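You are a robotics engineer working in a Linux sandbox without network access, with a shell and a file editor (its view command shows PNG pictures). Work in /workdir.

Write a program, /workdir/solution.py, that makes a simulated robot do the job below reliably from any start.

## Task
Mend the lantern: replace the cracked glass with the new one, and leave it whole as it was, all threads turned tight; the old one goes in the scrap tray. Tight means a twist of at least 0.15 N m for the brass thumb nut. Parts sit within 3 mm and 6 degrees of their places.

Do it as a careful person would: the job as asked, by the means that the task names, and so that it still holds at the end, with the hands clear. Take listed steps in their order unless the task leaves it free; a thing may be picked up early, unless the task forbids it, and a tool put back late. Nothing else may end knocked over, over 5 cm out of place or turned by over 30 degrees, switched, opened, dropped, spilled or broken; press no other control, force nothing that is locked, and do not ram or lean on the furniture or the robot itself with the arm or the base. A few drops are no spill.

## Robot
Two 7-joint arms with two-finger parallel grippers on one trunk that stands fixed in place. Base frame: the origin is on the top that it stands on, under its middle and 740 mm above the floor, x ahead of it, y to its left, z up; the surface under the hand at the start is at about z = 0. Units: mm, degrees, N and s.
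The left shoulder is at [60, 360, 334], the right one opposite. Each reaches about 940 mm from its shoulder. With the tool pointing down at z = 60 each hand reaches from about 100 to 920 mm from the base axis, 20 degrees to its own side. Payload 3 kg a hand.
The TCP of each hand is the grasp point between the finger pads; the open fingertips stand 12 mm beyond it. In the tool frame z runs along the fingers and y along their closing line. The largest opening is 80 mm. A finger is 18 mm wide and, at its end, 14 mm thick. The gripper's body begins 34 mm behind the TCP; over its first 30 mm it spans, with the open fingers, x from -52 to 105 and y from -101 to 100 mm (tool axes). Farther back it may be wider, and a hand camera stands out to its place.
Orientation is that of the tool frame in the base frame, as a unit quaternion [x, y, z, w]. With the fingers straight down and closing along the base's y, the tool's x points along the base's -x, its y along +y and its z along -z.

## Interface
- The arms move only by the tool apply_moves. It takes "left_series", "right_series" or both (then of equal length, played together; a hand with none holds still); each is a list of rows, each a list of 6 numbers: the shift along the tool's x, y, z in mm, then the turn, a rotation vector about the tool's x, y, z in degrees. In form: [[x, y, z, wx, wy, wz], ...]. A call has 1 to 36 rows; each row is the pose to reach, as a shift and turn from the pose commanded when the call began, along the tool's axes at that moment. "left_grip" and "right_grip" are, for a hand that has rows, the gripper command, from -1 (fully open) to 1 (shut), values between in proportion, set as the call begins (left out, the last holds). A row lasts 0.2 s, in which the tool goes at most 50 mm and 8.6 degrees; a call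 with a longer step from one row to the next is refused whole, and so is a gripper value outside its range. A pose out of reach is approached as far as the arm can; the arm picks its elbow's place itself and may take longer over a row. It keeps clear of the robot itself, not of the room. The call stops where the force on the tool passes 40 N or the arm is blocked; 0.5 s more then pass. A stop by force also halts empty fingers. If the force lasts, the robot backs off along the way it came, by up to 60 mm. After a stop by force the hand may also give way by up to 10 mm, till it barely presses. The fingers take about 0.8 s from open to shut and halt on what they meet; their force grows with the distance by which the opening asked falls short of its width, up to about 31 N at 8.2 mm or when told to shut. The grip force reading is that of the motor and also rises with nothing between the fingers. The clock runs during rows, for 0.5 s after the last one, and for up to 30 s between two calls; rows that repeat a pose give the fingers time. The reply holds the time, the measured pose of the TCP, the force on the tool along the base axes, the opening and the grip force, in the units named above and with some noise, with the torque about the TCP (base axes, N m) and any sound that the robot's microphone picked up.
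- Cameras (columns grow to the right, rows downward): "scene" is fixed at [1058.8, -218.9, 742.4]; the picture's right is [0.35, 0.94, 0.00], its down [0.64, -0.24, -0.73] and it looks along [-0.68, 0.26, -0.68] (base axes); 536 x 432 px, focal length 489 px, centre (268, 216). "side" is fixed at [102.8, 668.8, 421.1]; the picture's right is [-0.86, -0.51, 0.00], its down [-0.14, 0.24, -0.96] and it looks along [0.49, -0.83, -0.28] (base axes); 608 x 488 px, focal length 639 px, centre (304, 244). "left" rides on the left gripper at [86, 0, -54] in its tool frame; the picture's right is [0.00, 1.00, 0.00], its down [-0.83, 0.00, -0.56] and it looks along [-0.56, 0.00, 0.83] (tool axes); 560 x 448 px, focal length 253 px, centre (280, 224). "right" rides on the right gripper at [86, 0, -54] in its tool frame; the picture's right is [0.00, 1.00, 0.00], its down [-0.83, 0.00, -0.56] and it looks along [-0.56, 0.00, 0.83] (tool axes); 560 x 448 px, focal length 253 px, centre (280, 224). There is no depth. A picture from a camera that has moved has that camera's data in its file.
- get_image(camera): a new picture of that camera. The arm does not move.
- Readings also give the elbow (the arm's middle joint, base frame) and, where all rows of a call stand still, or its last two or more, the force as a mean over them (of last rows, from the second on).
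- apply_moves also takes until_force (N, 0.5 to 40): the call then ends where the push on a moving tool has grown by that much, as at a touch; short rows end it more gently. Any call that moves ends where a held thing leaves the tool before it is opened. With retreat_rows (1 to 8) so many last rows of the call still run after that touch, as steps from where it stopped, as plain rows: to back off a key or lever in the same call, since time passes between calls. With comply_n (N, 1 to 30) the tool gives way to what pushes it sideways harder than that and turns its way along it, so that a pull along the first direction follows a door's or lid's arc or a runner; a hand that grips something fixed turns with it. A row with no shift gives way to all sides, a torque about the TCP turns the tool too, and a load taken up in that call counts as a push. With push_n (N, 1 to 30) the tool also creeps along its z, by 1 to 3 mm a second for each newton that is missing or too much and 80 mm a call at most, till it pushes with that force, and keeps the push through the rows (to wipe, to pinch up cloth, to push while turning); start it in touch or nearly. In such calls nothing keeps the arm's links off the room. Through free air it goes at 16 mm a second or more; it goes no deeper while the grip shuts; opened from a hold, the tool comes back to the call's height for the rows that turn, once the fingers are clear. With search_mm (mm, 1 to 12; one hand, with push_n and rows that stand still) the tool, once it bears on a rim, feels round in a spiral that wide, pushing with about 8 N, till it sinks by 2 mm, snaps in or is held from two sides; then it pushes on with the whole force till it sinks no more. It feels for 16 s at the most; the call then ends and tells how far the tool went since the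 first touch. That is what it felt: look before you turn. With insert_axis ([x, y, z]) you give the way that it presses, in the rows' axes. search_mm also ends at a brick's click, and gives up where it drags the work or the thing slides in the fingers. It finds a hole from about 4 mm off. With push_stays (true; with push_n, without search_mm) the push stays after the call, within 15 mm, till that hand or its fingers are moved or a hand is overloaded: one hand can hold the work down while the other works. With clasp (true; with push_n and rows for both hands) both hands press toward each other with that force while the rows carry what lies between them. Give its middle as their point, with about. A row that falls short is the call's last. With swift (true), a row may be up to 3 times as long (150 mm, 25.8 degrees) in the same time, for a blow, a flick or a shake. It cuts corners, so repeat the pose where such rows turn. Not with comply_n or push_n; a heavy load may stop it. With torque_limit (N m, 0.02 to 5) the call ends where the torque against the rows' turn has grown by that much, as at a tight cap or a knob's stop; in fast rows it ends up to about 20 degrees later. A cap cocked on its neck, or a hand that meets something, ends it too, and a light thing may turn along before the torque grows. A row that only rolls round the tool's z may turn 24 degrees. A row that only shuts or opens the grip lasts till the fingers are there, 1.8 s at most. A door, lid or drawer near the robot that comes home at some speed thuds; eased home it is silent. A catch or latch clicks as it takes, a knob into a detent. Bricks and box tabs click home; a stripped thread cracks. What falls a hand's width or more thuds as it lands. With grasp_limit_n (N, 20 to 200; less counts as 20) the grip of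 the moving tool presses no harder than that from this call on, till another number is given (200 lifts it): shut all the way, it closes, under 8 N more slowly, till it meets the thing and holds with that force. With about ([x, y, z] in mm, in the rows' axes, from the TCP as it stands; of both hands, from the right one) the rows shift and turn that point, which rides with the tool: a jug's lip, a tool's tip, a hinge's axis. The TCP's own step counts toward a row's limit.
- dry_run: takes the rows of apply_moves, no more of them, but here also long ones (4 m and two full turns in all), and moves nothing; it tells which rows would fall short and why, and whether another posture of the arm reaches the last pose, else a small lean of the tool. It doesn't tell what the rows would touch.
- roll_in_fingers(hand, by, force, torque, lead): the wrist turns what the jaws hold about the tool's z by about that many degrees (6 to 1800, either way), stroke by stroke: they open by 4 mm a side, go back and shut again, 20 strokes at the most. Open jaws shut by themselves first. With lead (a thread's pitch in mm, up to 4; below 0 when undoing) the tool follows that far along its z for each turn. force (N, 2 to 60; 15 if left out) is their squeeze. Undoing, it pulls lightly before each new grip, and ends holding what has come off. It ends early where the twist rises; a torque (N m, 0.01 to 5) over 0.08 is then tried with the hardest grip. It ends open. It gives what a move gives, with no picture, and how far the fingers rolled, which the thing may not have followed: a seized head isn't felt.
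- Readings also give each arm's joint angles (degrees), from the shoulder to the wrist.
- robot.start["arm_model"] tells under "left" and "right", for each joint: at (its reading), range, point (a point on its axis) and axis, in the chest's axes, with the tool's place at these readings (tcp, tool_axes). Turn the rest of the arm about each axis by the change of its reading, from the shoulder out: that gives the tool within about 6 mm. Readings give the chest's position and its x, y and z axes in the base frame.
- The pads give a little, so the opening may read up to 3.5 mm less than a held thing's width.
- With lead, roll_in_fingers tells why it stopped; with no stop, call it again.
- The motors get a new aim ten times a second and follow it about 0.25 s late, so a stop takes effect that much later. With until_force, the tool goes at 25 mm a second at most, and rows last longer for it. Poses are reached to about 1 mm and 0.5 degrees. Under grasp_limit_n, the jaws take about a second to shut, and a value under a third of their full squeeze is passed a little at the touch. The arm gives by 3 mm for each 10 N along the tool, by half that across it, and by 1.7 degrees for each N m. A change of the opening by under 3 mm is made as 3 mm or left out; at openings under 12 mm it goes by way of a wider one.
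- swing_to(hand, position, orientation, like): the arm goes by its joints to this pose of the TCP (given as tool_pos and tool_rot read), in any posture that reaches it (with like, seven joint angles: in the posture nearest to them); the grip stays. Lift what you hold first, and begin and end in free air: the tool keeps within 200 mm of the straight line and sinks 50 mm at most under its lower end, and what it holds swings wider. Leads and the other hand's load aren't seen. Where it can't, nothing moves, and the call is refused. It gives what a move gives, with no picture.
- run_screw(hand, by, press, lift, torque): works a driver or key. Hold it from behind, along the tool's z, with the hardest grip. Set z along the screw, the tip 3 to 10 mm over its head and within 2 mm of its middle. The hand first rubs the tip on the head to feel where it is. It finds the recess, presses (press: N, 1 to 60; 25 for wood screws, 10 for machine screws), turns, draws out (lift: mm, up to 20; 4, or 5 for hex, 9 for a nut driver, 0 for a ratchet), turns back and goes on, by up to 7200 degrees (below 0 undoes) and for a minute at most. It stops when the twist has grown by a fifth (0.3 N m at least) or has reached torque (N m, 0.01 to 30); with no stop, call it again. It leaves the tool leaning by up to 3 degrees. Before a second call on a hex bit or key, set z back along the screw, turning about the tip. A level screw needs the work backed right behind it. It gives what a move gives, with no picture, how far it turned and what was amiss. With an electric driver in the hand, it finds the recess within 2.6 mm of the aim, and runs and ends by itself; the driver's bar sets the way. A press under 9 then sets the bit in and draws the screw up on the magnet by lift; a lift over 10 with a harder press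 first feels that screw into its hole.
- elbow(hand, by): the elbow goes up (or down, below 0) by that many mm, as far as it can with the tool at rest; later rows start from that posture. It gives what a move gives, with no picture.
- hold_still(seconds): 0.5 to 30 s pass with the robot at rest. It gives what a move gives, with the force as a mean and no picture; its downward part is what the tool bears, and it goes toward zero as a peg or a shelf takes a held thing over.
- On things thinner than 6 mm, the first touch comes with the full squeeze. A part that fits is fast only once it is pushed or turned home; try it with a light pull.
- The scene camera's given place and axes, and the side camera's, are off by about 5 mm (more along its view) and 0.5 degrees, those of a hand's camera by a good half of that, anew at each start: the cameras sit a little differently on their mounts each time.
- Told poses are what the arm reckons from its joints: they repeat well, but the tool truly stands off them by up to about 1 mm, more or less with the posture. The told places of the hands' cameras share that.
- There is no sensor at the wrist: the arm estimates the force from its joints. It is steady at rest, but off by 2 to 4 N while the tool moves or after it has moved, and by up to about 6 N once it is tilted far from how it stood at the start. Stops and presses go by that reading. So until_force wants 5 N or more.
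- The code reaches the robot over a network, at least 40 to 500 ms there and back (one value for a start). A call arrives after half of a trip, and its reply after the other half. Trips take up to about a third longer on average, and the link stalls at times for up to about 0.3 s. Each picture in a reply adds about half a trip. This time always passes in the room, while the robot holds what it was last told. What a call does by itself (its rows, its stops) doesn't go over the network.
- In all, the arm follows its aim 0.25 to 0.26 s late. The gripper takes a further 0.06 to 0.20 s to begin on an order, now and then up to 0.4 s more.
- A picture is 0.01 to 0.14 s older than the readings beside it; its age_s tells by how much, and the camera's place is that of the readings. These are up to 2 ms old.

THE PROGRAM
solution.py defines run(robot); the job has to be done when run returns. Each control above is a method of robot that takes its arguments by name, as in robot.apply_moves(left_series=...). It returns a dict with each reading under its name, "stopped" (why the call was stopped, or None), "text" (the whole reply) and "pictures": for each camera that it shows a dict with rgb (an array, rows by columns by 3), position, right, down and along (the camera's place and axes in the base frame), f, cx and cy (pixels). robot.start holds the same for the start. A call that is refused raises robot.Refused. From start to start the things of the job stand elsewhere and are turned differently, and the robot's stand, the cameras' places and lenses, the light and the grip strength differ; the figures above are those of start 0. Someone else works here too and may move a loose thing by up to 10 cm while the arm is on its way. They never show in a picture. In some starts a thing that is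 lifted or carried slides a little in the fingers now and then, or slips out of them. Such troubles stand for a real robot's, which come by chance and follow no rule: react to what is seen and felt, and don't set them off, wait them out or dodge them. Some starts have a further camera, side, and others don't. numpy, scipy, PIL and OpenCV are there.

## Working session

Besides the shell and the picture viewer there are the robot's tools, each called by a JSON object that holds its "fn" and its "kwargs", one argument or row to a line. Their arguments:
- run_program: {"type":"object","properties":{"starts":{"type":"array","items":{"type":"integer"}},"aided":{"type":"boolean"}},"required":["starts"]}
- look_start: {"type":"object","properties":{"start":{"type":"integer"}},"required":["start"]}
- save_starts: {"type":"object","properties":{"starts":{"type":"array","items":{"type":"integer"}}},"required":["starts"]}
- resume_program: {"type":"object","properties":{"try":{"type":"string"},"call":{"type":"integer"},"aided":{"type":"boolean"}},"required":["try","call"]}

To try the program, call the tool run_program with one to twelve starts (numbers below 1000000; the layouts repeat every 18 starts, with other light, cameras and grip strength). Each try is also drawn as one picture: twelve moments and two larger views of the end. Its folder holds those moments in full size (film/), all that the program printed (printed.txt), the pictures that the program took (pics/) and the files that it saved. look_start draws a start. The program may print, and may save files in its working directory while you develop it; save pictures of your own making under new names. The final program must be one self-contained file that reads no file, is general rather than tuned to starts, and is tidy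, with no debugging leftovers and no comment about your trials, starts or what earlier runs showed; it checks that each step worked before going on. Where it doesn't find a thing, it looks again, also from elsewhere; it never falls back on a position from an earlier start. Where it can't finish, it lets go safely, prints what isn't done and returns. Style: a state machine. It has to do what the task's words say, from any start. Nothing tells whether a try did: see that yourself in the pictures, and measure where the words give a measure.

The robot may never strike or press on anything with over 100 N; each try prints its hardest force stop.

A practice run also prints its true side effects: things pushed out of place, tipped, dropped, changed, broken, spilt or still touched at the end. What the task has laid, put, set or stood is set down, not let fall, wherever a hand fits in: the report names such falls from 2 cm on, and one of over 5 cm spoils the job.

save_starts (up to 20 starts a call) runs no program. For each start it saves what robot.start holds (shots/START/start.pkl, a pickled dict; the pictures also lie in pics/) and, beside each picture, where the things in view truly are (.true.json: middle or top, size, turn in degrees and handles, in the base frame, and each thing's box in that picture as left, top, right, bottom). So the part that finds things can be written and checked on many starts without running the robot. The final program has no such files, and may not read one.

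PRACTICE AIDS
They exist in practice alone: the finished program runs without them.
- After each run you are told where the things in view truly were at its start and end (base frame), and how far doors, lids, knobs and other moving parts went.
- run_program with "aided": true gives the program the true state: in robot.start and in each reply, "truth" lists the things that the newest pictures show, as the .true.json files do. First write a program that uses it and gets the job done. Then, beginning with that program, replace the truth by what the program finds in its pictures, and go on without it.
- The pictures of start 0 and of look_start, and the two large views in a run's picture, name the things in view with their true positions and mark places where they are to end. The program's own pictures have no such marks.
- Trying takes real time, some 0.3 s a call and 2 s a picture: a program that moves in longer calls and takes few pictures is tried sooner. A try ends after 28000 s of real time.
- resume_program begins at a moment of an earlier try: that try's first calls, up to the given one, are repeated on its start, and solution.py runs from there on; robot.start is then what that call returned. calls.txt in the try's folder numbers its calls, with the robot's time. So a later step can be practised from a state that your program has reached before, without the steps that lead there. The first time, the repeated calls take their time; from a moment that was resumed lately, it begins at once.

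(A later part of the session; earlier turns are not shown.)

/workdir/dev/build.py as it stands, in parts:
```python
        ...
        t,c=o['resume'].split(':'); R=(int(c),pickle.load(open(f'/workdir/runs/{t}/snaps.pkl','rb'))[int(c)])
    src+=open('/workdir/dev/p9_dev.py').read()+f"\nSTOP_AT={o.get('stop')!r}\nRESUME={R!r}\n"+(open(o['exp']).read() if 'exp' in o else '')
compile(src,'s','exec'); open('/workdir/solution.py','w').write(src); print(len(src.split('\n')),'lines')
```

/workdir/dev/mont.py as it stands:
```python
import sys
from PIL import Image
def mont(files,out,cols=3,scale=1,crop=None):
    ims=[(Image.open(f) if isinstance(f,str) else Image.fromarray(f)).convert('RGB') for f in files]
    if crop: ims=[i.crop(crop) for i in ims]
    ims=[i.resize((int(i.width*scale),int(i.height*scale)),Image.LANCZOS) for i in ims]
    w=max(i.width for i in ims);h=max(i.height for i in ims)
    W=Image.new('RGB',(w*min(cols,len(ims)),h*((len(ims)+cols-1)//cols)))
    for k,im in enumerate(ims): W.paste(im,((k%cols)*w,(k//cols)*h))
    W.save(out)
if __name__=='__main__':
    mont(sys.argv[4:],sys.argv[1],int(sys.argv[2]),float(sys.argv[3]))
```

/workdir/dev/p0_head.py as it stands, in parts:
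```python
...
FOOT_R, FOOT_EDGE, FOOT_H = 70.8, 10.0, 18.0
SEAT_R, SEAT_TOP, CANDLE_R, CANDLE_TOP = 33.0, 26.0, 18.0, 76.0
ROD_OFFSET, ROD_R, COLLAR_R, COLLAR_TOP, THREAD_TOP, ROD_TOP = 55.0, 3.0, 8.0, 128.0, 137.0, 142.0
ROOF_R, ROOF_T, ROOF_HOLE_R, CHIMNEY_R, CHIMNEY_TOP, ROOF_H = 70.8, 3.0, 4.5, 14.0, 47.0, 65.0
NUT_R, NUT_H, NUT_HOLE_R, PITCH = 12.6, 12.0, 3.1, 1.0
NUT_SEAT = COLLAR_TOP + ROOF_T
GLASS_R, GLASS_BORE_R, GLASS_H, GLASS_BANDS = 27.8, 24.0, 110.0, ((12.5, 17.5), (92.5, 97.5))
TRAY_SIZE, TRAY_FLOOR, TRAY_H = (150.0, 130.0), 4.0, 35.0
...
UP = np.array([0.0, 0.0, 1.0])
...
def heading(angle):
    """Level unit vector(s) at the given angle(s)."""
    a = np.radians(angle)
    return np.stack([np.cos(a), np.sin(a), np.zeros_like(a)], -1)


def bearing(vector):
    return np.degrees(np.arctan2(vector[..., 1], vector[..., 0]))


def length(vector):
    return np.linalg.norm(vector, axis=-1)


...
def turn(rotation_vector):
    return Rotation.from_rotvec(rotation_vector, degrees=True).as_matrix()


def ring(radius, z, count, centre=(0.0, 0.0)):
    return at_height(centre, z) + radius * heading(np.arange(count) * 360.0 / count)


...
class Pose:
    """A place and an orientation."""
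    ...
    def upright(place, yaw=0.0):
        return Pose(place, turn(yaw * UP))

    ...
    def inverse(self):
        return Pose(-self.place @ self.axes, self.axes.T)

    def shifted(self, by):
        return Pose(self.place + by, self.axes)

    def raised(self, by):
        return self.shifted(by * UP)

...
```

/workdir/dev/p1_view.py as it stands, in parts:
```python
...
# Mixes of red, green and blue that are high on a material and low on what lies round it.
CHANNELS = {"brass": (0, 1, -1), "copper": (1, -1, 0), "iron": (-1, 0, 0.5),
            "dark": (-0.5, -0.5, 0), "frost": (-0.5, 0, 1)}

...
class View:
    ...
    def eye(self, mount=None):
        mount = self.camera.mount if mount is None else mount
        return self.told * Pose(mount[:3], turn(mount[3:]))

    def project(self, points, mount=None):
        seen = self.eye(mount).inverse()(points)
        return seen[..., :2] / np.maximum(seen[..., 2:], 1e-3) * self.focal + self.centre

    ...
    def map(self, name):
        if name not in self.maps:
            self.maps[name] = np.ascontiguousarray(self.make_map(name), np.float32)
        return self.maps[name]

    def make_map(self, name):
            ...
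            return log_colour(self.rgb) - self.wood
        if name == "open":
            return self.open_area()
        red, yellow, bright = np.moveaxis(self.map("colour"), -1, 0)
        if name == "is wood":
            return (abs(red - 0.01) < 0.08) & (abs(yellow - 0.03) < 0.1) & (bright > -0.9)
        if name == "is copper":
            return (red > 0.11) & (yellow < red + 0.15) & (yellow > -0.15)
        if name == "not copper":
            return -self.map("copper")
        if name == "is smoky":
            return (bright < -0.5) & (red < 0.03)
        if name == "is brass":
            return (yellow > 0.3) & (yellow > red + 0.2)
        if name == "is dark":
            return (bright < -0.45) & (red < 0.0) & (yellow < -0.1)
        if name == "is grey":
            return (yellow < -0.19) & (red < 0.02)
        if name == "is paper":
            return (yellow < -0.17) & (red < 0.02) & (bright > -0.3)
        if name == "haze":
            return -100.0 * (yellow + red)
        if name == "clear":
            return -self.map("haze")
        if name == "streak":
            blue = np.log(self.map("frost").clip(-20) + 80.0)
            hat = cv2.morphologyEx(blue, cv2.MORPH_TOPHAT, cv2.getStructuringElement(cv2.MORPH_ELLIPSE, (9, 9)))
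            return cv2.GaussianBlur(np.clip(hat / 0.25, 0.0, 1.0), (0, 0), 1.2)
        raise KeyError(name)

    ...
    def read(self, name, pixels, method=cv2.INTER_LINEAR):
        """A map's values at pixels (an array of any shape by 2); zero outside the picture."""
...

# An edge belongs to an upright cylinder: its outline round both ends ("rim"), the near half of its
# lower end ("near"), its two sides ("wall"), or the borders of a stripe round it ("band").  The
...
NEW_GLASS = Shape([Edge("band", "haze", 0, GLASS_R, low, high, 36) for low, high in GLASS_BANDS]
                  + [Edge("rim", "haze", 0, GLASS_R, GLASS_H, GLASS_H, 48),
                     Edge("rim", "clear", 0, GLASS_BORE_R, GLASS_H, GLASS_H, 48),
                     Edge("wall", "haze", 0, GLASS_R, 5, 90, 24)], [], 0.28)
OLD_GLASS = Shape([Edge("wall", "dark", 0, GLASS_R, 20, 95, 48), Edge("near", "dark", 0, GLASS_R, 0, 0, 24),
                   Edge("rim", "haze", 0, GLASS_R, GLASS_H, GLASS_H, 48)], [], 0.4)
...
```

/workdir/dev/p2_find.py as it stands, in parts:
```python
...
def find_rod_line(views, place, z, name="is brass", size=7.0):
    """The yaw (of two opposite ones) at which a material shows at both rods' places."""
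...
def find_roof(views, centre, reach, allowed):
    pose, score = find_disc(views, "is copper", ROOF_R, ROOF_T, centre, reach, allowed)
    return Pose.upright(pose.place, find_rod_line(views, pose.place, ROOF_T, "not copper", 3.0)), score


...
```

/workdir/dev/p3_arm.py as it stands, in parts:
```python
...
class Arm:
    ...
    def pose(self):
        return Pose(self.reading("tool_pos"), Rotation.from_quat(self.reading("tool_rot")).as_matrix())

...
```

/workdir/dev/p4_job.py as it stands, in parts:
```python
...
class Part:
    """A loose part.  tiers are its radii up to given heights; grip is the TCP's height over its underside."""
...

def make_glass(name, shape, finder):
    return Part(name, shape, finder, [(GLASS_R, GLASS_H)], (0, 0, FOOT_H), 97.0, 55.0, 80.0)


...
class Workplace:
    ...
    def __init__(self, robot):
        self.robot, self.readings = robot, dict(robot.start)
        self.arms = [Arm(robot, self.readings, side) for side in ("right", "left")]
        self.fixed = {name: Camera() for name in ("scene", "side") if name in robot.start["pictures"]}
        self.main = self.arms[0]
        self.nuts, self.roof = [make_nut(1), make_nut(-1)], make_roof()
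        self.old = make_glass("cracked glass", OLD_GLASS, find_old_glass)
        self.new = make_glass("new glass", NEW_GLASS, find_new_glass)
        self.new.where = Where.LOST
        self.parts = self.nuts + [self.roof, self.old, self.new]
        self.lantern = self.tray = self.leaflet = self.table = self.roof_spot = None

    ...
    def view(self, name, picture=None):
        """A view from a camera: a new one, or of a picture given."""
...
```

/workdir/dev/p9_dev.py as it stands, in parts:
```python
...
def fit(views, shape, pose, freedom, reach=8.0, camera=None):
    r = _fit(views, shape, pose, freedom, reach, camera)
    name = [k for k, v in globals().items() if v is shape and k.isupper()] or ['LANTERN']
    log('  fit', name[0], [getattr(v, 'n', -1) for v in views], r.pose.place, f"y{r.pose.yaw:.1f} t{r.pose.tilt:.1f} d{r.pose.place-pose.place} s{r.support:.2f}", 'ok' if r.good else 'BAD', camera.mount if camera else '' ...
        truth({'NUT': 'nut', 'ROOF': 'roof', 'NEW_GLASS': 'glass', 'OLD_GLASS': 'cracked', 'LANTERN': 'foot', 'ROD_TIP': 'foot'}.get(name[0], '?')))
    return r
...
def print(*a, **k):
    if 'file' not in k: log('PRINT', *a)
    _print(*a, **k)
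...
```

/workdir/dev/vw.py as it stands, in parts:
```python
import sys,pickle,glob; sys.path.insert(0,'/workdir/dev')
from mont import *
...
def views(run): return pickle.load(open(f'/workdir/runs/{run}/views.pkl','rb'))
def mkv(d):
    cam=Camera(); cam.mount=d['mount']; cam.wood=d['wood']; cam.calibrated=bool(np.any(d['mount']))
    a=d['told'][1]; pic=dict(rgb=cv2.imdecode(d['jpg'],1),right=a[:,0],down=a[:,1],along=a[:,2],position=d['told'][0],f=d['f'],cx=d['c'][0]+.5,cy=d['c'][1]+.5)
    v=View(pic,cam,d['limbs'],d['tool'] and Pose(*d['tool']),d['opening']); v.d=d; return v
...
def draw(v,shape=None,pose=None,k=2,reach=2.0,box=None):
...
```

View /workdir/v/a.png

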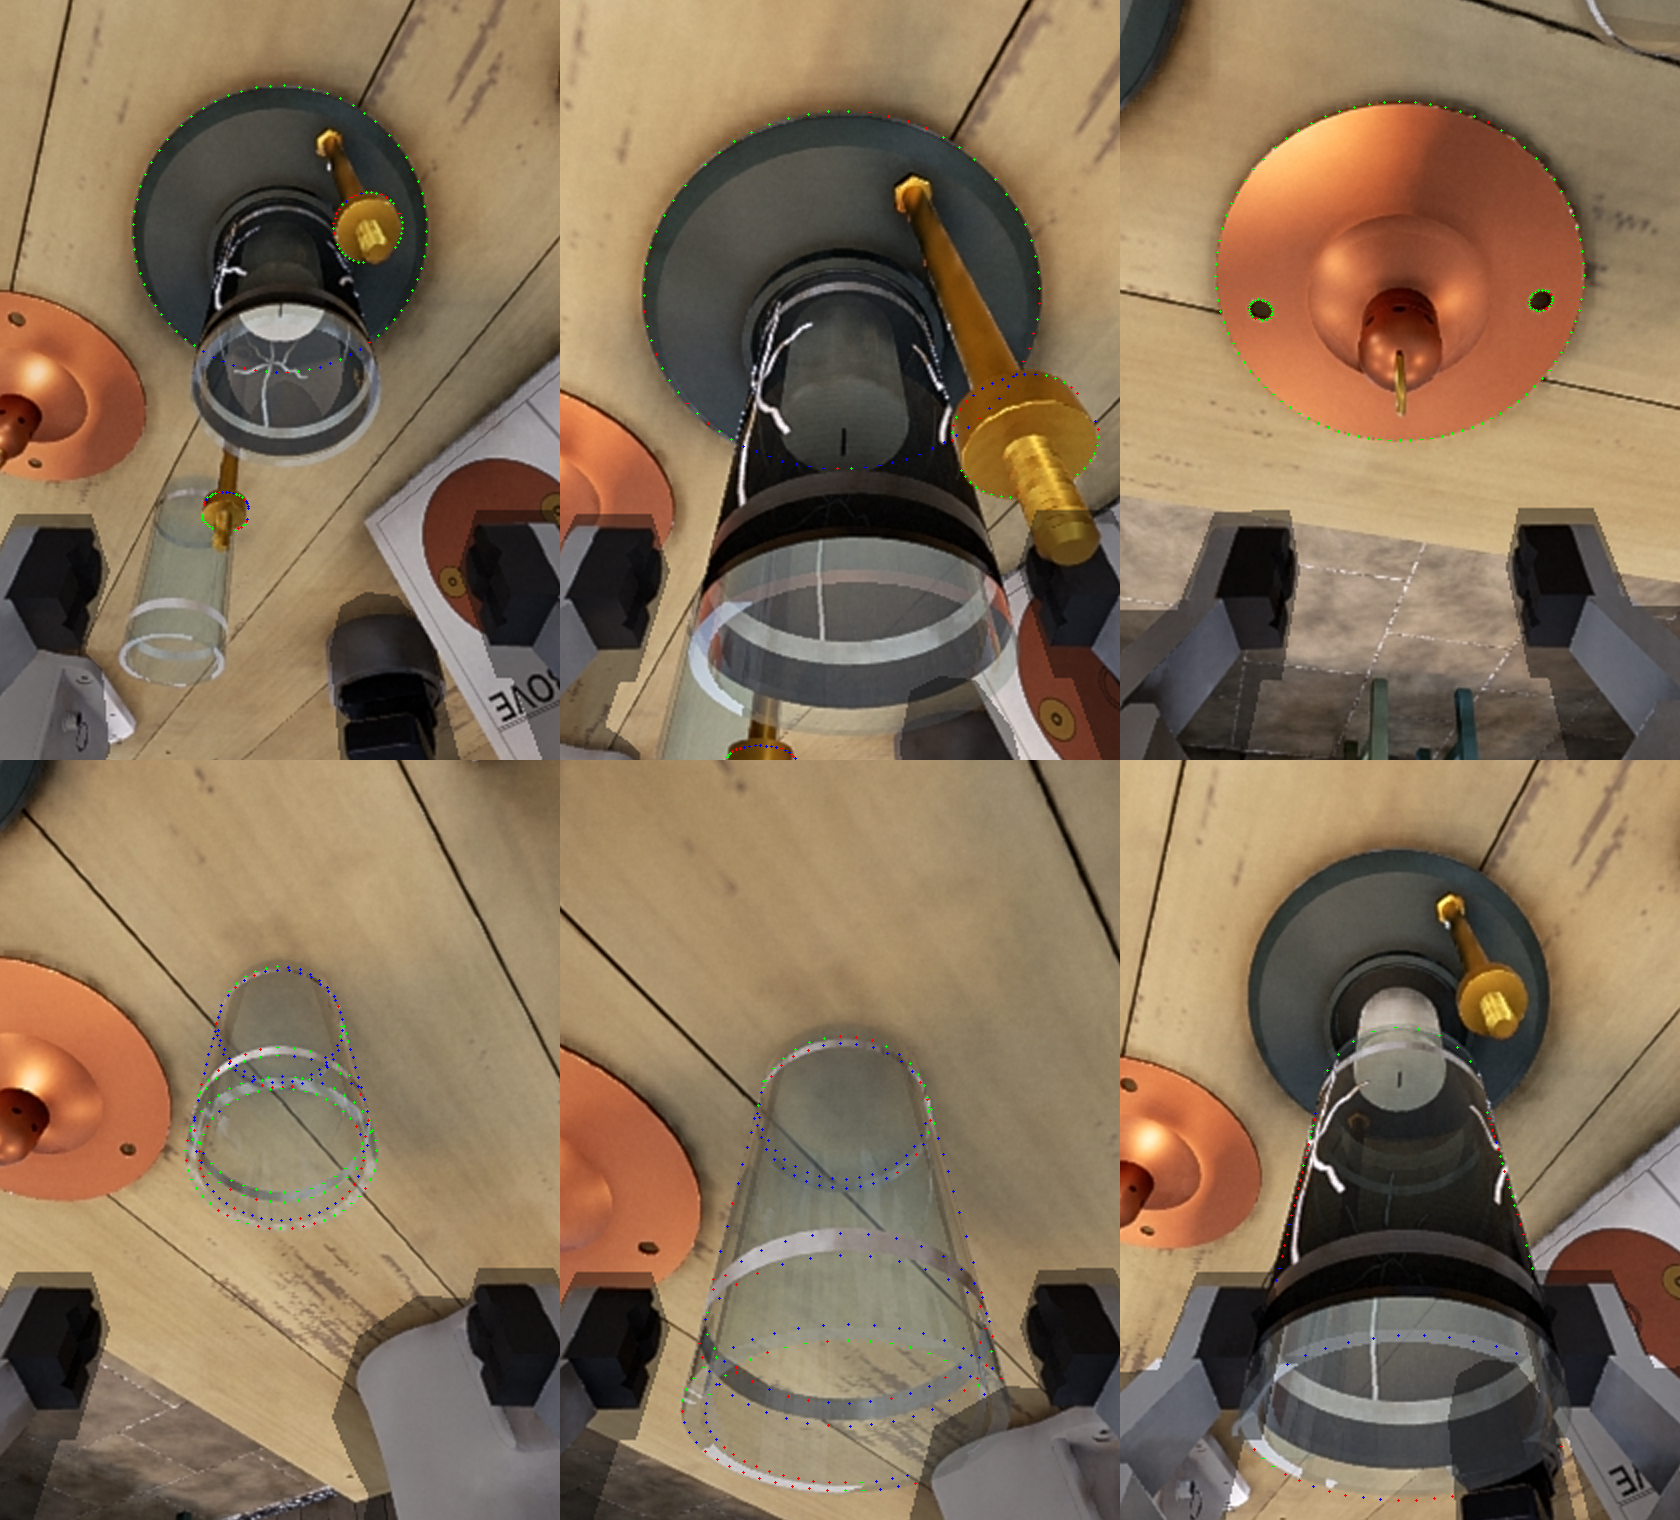

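```bash
cd /workdir; python3 - <<'E'
import sys; sys.path.insert(0,'/workdir/dev')
from vw import *
V=views('013_start0'); G=Pose.upright([233.2,78.1,0])
def edges(v,P,ch):
    pr=v.read(ch,v.project(P),cv2.INTER_CUBIC).mean(-1); return pr
for i in(63,68,62):
    v=mkv(V[i]); b=bearing(v.eye().place-G.place); zs=np.arange(-3,116,.25)
    for a in(0,180,60,-60):
        P=G.place+28*heading(b+a+np.linspace(-12,12,13))[None]+zs[:,None,None]*UP
        out=[]
        for ch in('frost','dark'):
            pr=edges(v,P,ch); d=np.gradient(ndimage.gaussian_filter1d(pr,1.5))*4
            pk=[(float(zs[k]),round(float(d[k]),1)) for k in range(1,len(d)-1) if abs(d[k])>=max(abs(d[k-1]),abs(d[k+1])) and abs(d[k])>0.25*abs(d).max()]
            out.append(pk)
        print(i,a,out)
L=Pose.upright([393.5,-38.6,0],139.3); v=mkv(V[58]); c=L([-55,0,0]); b=bearing(v.eye().place-c)
zs=np.arange(118,132,.1); P=c+8*heading(b+np.array([-55,-50,-45,45,50,55]))[None]+zs[:,None,None]*UP
pr=edges(v,P,'brass'); print([(round(z,1),int(p)) for z,p in zip(zs[::5].tolist(),pr[::5])])
v=mkv(V[56]); R=Pose.upright([353.6,137,0],151)
rs=np.arange(2,6,.25); print([(r,int(v.read('copper',v.project(R(np.r_[ring(r,3,16,(55,0)),ring(r,3,16,(-55,0))]))).mean())) for r in rs.tolist()])
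E
```

```text
63 0 [[(15.0, 8.1), (20.25, -7.7), (91.5, 14.1), (96.5, -13.9), (110.5, 6.9), (112.5, -15.3)], [(15.25, -11.4), (20.25, 12.5), (82.25, -6.0), (91.5, -20.2), (96.5, 12.6)]]
63 180 [[(76.5, -10.8), (109.0, 26.9), (110.25, -35.0)], [(37.0, -10.5), (91.25, 41.4), (96.25, -34.2), (109.0, -21.2)]]
63 60 [[(19.25, -4.8), (91.25, 12.9), (96.25, -12.9), (110.25, 12.3), (115.25, -4.2)], [(19.25, 7.3), (91.25, -13.4), (96.25, 10.8), (100.0, 6.3), (101.25, 6.8), (110.25, -23.7)]]
63 -60 [[(15.5, 3.4), (21.75, -2.3), (92.5, -2.8), (97.25, 4.3), (100.25, 1.8), (104.25, 4.3), (108.25, -1.7), (109.75, -1.7), (111.0, 2.9), (112.5, -3.0), (114.0, -1.8), (115.25, 6.6)], [(16.25, -3.6), (17.75, -3.9), (92.5, 11.0), (97.25, -14.3), (101.75, 10.3), (104.25, -7.8), (112.0, 9.5), (115.25, -7.9)]]
68 0 [[(15.0, 10.2), (20.25, -10.6), (91.5, 19.1), (96.5, -16.8), (110.5, 8.1), (112.5, -16.9)], [(15.0, -14.7), (20.25, 17.6), (81.75, -7.5), (91.5, -28.8), (96.5, 15.8)]]
68 180 [[(37.0, 11.9), (46.5, -9.8), (76.25, -10.9), (108.75, 27.6), (110.25, -35.7)], [(37.0, -17.0), (91.5, 46.9), (96.25, -43.2), (109.0, -19.8)]]
68 60 [[(91.25, 18.0), (96.5, -16.8), (110.5, 11.0)], [(19.75, 6.0), (91.25, -19.2), (96.25, 15.2), (100.25, 8.1), (110.5, -22.9)]]
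68 -60 [[(20.5, 3.1), (92.0, -5.7), (96.75, 8.6), (100.25, 4.3), (102.25, -6.1), (105.25, 5.1), (109.25, -2.4), (111.0, 5.8), (113.5, -4.8), (115.25, 6.9)], [(20.5, -5.9), (92.0, 16.6), (96.75, -21.6), (102.25, 18.8), (105.5, -11.4), (110.75, -13.5), (113.0, 12.5), (115.25, -10.4)]]
62 0 [[(92.25, 15.9), (97.5, -16.3), (111.25, 11.9)], [(92.25, -25.8), (97.5, 26.0), (111.25, -14.3)]]
62 180 [[(8.25, 5.9), (18.75, -8.4), (91.25, 6.4), (97.5, -7.0), (107.5, 8.1), (110.75, -12.6)], [(8.25, -7.8), (18.25, 9.3), (92.0, 9.1), (96.75, -8.9), (107.75, -7.9)]]
62 60 [[(8.25, 1.0), (10.0, 1.0), (27.0, -1.1), (28.75, -1.3), (91.5, 3.6), (97.75, -3.4), (111.0, 2.8)], [(27.0, 2.4), (28.75, 2.8), (31.0, 2.0), (91.75, -5.1), (97.75, 7.4), (101.75, 2.1), (111.0, -5.0)]]
62 -60 [[(7.5, 1.1), (41.0, 0.7), (43.0, 0.8), (45.0, 0.7), (56.5, -0.7), (58.25, -0.7), (60.0, -0.7), (61.5, -0.8), (63.5, -0.9), (65.0, -0.8), (66.75, -0.7), (68.25, -0.7), (93.25, -1.1), (98.75, 1.7), (111.25, 2.7)], [(92.75, 3.0), (98.75, -4.3), (112.0, -1.4)]]
[(118.0, 6), (118.5, 7), (119.0, 7), (119.5, 8), (120.0, 9), (120.5, 10), (121.0, 11), (121.5, 12), (122.0, 12), (122.5, 16), (123.0, 23), (123.5, 34), (124.0, 42), (124.5, 47), (125.0, 50), (125.5, 51), (126.0, 52), (126.5, 53), (127.0, 53), (127.5, 54), (128.0, 55), (128.5, 59), (129.0, 64), (129.5, 71), (130.0, 73), (130.5, 74), (131.0, 74), (131.5, 73)]
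[(2.0, 17), (2.25, 19), (2.5, 21), (2.75, 24), (3.0, 28), (3.25, 32), (3.5, 37), (3.75, 43), (4.0, 48), (4.25, 54), (4.5, 59), (4.75, 64), (5.0, 68), (5.25, 71), (5.5, 74), (5.75, 76)]
```

```bash
cd /workdir/dev; python3 - <<'E'
p=open('p0_head.py').read()
p=p.replace("27.8, 24.0, 110.0, ((12.5, 17.5), (92.5, 97.5))","28.0, 24.3, 110.0, ((15.0, 20.0), (91.4, 96.4))")
p=p.replace("70.8, 3.0, 4.5, 14.0","70.8, 3.0, 4.1, 14.0")
open('p0_head.py','w').write(p)
p=open('p1_view.py').read()
a=p.index('# An edge belongs')
p=p[:a]+'''# An edge belongs to an upright cylinder: its outline round both ends ("rim") or its two sides
# ("wall"), with the channel higher inside; or a stripe of any colour round its wall ("band") or on
# its top ("lip").  A solid hides what lies behind it.  A shape is taken as seen when, in each
# channel, the share of the edges in sight that match is enough.
Edge = namedtuple("Edge", "kind channel x radius bottom top count")
Solid = namedtuple("Solid", "x radius bottom top")
Shape = namedtuple("Shape", "edges solids enough")
Matches = namedtuple("Matches", "points pixels normals found slack channels")
Fit = namedtuple("Fit", "pose support good")

NUT = Shape([Edge("rim", "brass", 0, NUT_R, NUT_H, NUT_H, 48),
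             Edge("rim", "dark", 0, NUT_HOLE_R, NUT_H, NUT_H, 12)], [], 0.55)
ROD_TIP = Shape([Edge("wall", "brass", 0, ROD_R, NUT_SEAT + 2, ROD_TOP - 3, 24)], [], 0.6)
ROOF = Shape([Edge("rim", "copper", 0, ROOF_R, 0, ROOF_T, 90)]
             + [Edge("rim", "not copper", x, ROOF_HOLE_R, ROOF_T, ROOF_T, 20) for x in (-ROD_OFFSET, ROD_OFFSET)],
             [Solid(0, CHIMNEY_R + 1, 10, CHIMNEY_TOP), Solid(0, 9, CHIMNEY_TOP, ROOF_H), Solid(0, 24, 5, 10)], 0.4)
GLASS = Shape([Edge("band", "any", 0, GLASS_R, low, high, 48) for low, high in GLASS_BANDS]
              + [Edge("lip", "any", 0, GLASS_R, GLASS_H, GLASS_H, 48)], [], 0.3)


def lantern_shape(roof, nuts, glass):
    """The lantern with or without roof and glass.  nuts gives for each rod the height of its nut, or None."""
    edges, solids = [Edge("rim", "iron", 0, FOOT_R, 0, FOOT_EDGE, 72)], [Solid(0, CANDLE_R + 2, FOOT_H, CANDLE_TOP)]
    if glass:
        solids.append(Solid(0, GLASS_R + 2, FOOT_H, COLLAR_TOP))
    if roof:
        solids += [Solid(s.x, s.radius, s.bottom + COLLAR_TOP, s.top + COLLAR_TOP) for s in ROOF.solids]
        solids.append(Solid(0, ROOF_R + 2, COLLAR_TOP, NUT_SEAT - 1))
    if nuts == [NUT_SEAT, NUT_SEAT]:
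        edges.append(Edge("rim", "copper", 0, ROOF_R, COLLAR_TOP, NUT_SEAT, 60))
    for x, z in zip((ROD_OFFSET, -ROD_OFFSET), nuts):
        if z is not None:
            edges.append(Edge("rim", "brass", x, NUT_R, z + NUT_H, z + NUT_H, 40))
        elif roof:
            edges.append(ROD_TIP.edges[0]._replace(x=x))
        else:
            edges.append(Edge("rim", "brass", x, COLLAR_R, COLLAR_TOP - 4.7, COLLAR_TOP, 40))
            solids.append(Solid(x, ROD_R + 0.5, COLLAR_TOP + 1, ROD_TOP))
    return Shape(edges, solids, 0.5)


def outline(edge, eye):
    """Points of an edge as seen from an eye, with tangents and the way outward (a stripe's half width)."""
    centre, angles = np.array([edge.x, 0.0, 0.0]), np.arange(edge.count) * 360.0 / edge.count
    if edge.kind == "wall":
        graze = np.degrees(np.arccos(min(edge.radius / length((eye - centre)[:2]), 1.0)))
        radial = heading(bearing(eye - centre) + graze * np.resize([1, -1], edge.count))
        heights = np.linspace(edge.bottom, edge.top, edge.count)[:, None] * UP
        return centre + edge.radius * radial + heights, np.tile(UP, (edge.count, 1)), radial
    radial = heading(angles)
    base, tangent = centre + edge.radius * radial, np.cross(UP, radial)
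    if edge.kind == "rim":
        facing = ((eye - base) * radial).sum(-1) > 0
        return base + np.where(facing, edge.bottom, edge.top)[:, None] * UP, tangent, radial
    half = ((edge.top - edge.bottom) * UP + (edge.kind == "lip") * (GLASS_R - GLASS_BORE_R) * radial) / 2
    return base + edge.top * UP - half, tangent, half


def hidden(points, eye, solids):
    behind = np.zeros(len(points), bool)
    rise = eye[2] - points[:, 2]
    for solid in solids:
        for z in np.linspace(solid.bottom, solid.top, 6):
            part = (z - points[:, 2]) / np.where(abs(rise) < 1e-6, 1e-6, rise)
            crossing = points + part[:, None] * (eye - points)
            behind |= (part > 0) & (part < 1) & (np.hypot(crossing[:, 0] - solid.x, crossing[:, 1]) < solid.radius)
    return behind


def edge_strength(view, edge, places, normals, widths):
    """How much an edge shows at places in a picture (points by steps by 2)."""
    def fall(name, at):
        return (view.read(name, at - 0.8 * normals[:, None], cv2.INTER_CUBIC)
                - view.read(name, at + 0.8 * normals[:, None], cv2.INTER_CUBIC))
    if edge.channel != "any":
        return fall(edge.channel, places)
    half = (normals * np.maximum(widths, 1.2)[:, None])[:, None]
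    first, second = (np.stack([fall(name, places + side * half) for name in ("dark", "frost")], -1) for side in (-1, 1))
    return (length(first - second) - 0.7 * length(first + second)) / 2


def find_edges(view, shape, pose, mount, reach):
    """Looks across the expected edges for the real ones."""
    eye = pose.inverse()(view.eye(mount).place)
    steps = np.arange(-reach - 0.5, reach + 0.51, 0.5)
    results = []
    for edge in shape.edges:
        points, tangent, outward = outline(edge, eye)
        pixels = view.project(pose(points), mount)
        along = view.project(pose(points + 0.1 * tangent), mount) - pixels
        normals = along[:, ::-1] * [1, -1] / np.maximum(length(along), 1e-9)[:, None]
        out = ((view.project(pose(points + outward), mount) - pixels) * normals).sum(-1)
        normals *= np.sign(out)[:, None]
        keep = (view.read("open", pixels) > 0.99) & ~hidden(points, eye, shape.solids)
        keep &= abs(out) > (0.6 if edge.channel == "any" else 0.1)
        if not keep.any():
            continue
        points, pixels, normals = points[keep], pixels[keep], normals[keep]
        strength = edge_strength(view, edge, pixels[:, None] + steps[:, None] * normals[:, None], normals, abs(out[keep]))
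        peak = (strength[:, 1:-1] * np.exp(-0.5 * (steps[1:-1] / reach) ** 2)).argmax(-1) + 1
        before, top, after = (strength[np.arange(len(peak)), peak + k] for k in (-1, 0, 1))
        offset = steps[peak] + (0.25 * (before - after) / np.minimum(before - 2 * top + after, -1e-6)).clip(-0.5, 0.5)
        found = (top > 5.0) & (top >= 0.93 * np.maximum(before, after))
        slack = np.maximum(0.6 * view.focal / length(points - eye), 1.0)
        results.append((points, pixels + offset[:, None] * normals, normals, found, slack, [edge.channel] * len(found)))
    return Matches(*[np.concatenate(column) for column in zip(*results)]) if results else None


def fit(views, shape, pose, freedom, reach=8.0, camera=None):
    """Moves a pose till the shape's edges lie on those in the views.

    freedom says how far the pose may be off: three shifts and three turns along the part's own axes.
    With a camera, its mount is fitted too.
    """
    spread = np.r_[freedom, [10.0] * 3 + [1.0] * 3 if camera else [0.0] * 6]
    free = np.flatnonzero(spread)
    values = np.r_[np.zeros(6), camera.mount if camera else np.zeros(6)]

    def unpack(v):
        return pose * Pose(v[:3], turn(v[3:6])), v[6:] if camera else None

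    def misses(v, sights):
        moved, mount = unpack(v)
        return np.concatenate([((view.project(moved(m.points), mount) - m.pixels) * m.normals).sum(-1) for view, m in sights])

    for width in (reach, reach, max(reach / 2, 2.5), max(reach / 4, 2.5), 2.5):
        sights = [(view, find_edges(view, shape, *unpack(values), width)) for view in views]
        sights = [sight for sight in sights if sight[1]]
        if not sights:
            return Fit(pose, 0.0, False)
        found = np.concatenate([m.found for _, m in sights])
        for softness in (1.0, 0.6, 0.3, 0.2):
            miss = misses(values, sights)
            slopes = np.stack([(misses(values + 0.01 * np.eye(12)[k], sights) - miss) / 0.01 for k in free], -1)
            weighted = slopes.T * (found / (1.0 + (miss / (softness * width)) ** 2))
            prior = 1.0 / spread[free] ** 2
            values[free] -= np.linalg.solve(weighted @ slopes + np.diag(prior), weighted @ miss + prior * values[free])
    match = found & (abs(misses(values, sights)) < np.concatenate([m.slack for _, m in sights]))
    channels = np.concatenate([m.channels for _, m in sights])
    support = min([match[channels == name].mean() for name in set(channels) if (channels == name).sum() >= 10], default=0.0)
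    good = support >= shape.enough and len(match) >= 0.2 * sum(edge.count for edge in shape.edges)
    if camera and good:
        camera.mount, camera.calibrated = values[6:], True
    return Fit(unpack(values)[0], float(support), good)


def best_fit(views, shape, poses, freedom, reach=8.0):
    return max((fit(views, shape, pose, freedom, reach) for pose in poses), key=lambda result: (result.good, result.support))


STANDING = (20, 20, 0, 0, 0, 0)
STANDING_TURNED = (20, 20, 0, 0, 0, 20)
SCREWED = (10, 10, 10, 0, 0, 0)
'''
p=p.replace('''        if name == "haze":
            return -100.0 * (yellow + red)
        if name == "clear":
            return -self.map("haze")
''','').replace('''        if name == "not copper":
            return -self.map("copper")
''','''        if name == "is no copper":
            return 1.0 - self.map("is copper")
''').replace('''"iron": (-1, 0, 0.5),
''','''"not copper": (-1, 1, 0), "iron": (-1, 0, 0.5),
''')
open('p1_view.py','w').write(p)
p=open('p2_find.py').read()
p=p.replace('''    return Pose.upright(pose.place, find_rod_line(views, pose.place, ROOF_T, "not copper", 3.0)), score''','''    place = fit(views, ROOF._replace(edges=ROOF.edges[:1]), pose, STANDING, 16.0).pose.place
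    return Pose.upright(place, find_rod_line(views, place, ROOF_T, "is no copper", 2.5)), score''')
open('p2_find.py','w').write(p)
p=open('vw.py').read()
p=p.replace("<1)","<e[4])")
open('vw.py','w').write(p)
p=open('p4_job.py').read()
p=p.replace('make_glass("cracked glass", OLD_GLASS, ','make_glass("cracked glass", ').replace('make_glass("new glass", NEW_GLASS, ','make_glass("new glass", ').replace("def make_glass(name, shape, finder):\n    return Part(name, shape,","def make_glass(name, finder):\n    return Part(name, GLASS,")
open('p4_job.py','w').write(p)
p=open('p9_dev.py').read()
p=p.replace("'NEW_GLASS': 'glass', 'OLD_GLASS': 'cracked'","'GLASS': 'glass'")
open('p9_dev.py','w').write(p)
E
cd /workdir; python3 - <<'E'
import sys; sys.path.insert(0,'/workdir/dev')
from vw import *
V=views('013_start0'); L=Pose.upright([393.5,-38.6,0],139.3); sh=lantern_shape(False,[None,None],True); G=Pose.upright([233.3,78.2,0])
def show(t,r): print(t,r.pose.place,round(r.pose.yaw,1),round(r.pose.tilt,1),round(r.support,2))
for i in(57,58): show(i,fit([mkv(V[i])],sh,L,STANDING_TURNED))
for i in(52,53): show(i,fit([mkv(V[i])],lantern_shape(True,[None,None],True),L,STANDING_TURNED))
for i in([62],[63],[68],[4,5,6],[57],[56]): show(i,fit([mkv(V[k]) for k in i],GLASS,G.shifted([1,1,0]),STANDING,5))
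for i in([62],[63],[4,5,6]): show('off',best_fit([mkv(V[k]) for k in i],GLASS,[G.shifted(40*heading(a)) for a in range(0,360,30)],STANDING,5))
show('old',fit([mkv(V[59])],GLASS,Pose.upright([393.7,-38.9,86.9],-198),(6,.5,6,0,6,0),5))
show('old',fit([mkv(V[61])],GLASS,Pose.upright([622.9,-149.8,53],-264.5),(6,.5,6,0,6,0),5))
for i in(57,58): show('old',fit([mkv(V[i])],GLASS,L.raised(18),STANDING,5))
v=mkv(V[56]); p,s=find_roof([v],np.array([340,130,0]),100,None); print(p.place,p.yaw,s); show('roof',fit([v],ROOF,p,STANDING_TURNED,5))
show('roof',fit([mkv(V[54])],ROOF,Pose.upright([393,-39,154.5],139),(1,6,6,6,.5,6),5))
for i in(25,26,27):
    v=mkv(V[i]); show('nut '+v.d['state'][0],fit([v],NUT,Pose.upright(v.tool.place-15*UP,v.tool.yaw),(6,.5,6,0,6,0),5))
B=(140,40,420,420)
mont([draw(mkv(V[62]),GLASS,G,box=B),draw(mkv(V[63]),GLASS,G,box=B),draw(mkv(V[59]),GLASS,Pose.upright([393.7,-38.9,86.9]),box=B)],'/workdir/v/a.png',3)
E
```

```text
57 [393.4 -38.4   0. ] -221.6 0.0 0.54
58 [393.4 -38.5   0. ] -220.7 0.0 0.72
52 [393.2 -38.1   0. ] -222.6 0.0 0.81
53 [393.7 -38.5   0. ] -220.4 0.0 0.5
[62] [233.2  78.6   0. ] 0.0 0.0 0.79
[63] [233.6  78.4   0. ] 0.0 0.0 0.75
[68] [233.1  78.3   0. ] 0.0 0.0 0.81
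[4, 5, 6] [237.9  74.5   0. ] 0.0 0.0 0.35
[57] [234.9  78.    0. ] 0.0 0.0 0.84
[56] [233.   78.9   0. ] 0.0 0.0 0.62
off [232.3 115.1   0. ] 0.0 0.0 0.19
off [233.6 115.7   0. ] 0.0 0.0 0.19
off [268.4  38.    0. ] 0.0 0.0 0.24
old [395.6 -39.   86.7] -198.0 0.2 0.8
old [ 623.  -150.5   53.9] -264.5 1.2 0.64
old [394.4 -39.7  18. ] -220.7 0.0 0.71
old [394.2 -39.5  18. ] -220.7 0.0 0.68
[353.6 137.    0. ] 59.99999999999997 1.0
roof [353.6 137.    0. ] 59.8 0.0 0.0
roof [393.  -39.  154.4] -221.1 0.1 1.0
nut UNSCREW [351.9   0.2 136.9] -10.0 0.1 1.0
nut UNSCREW [352.1  -0.2 136.3] -59.7 0.7 0.75
nut UNSCREW [352.3   0.2 158.4] -10.2 0.3 1.0
```

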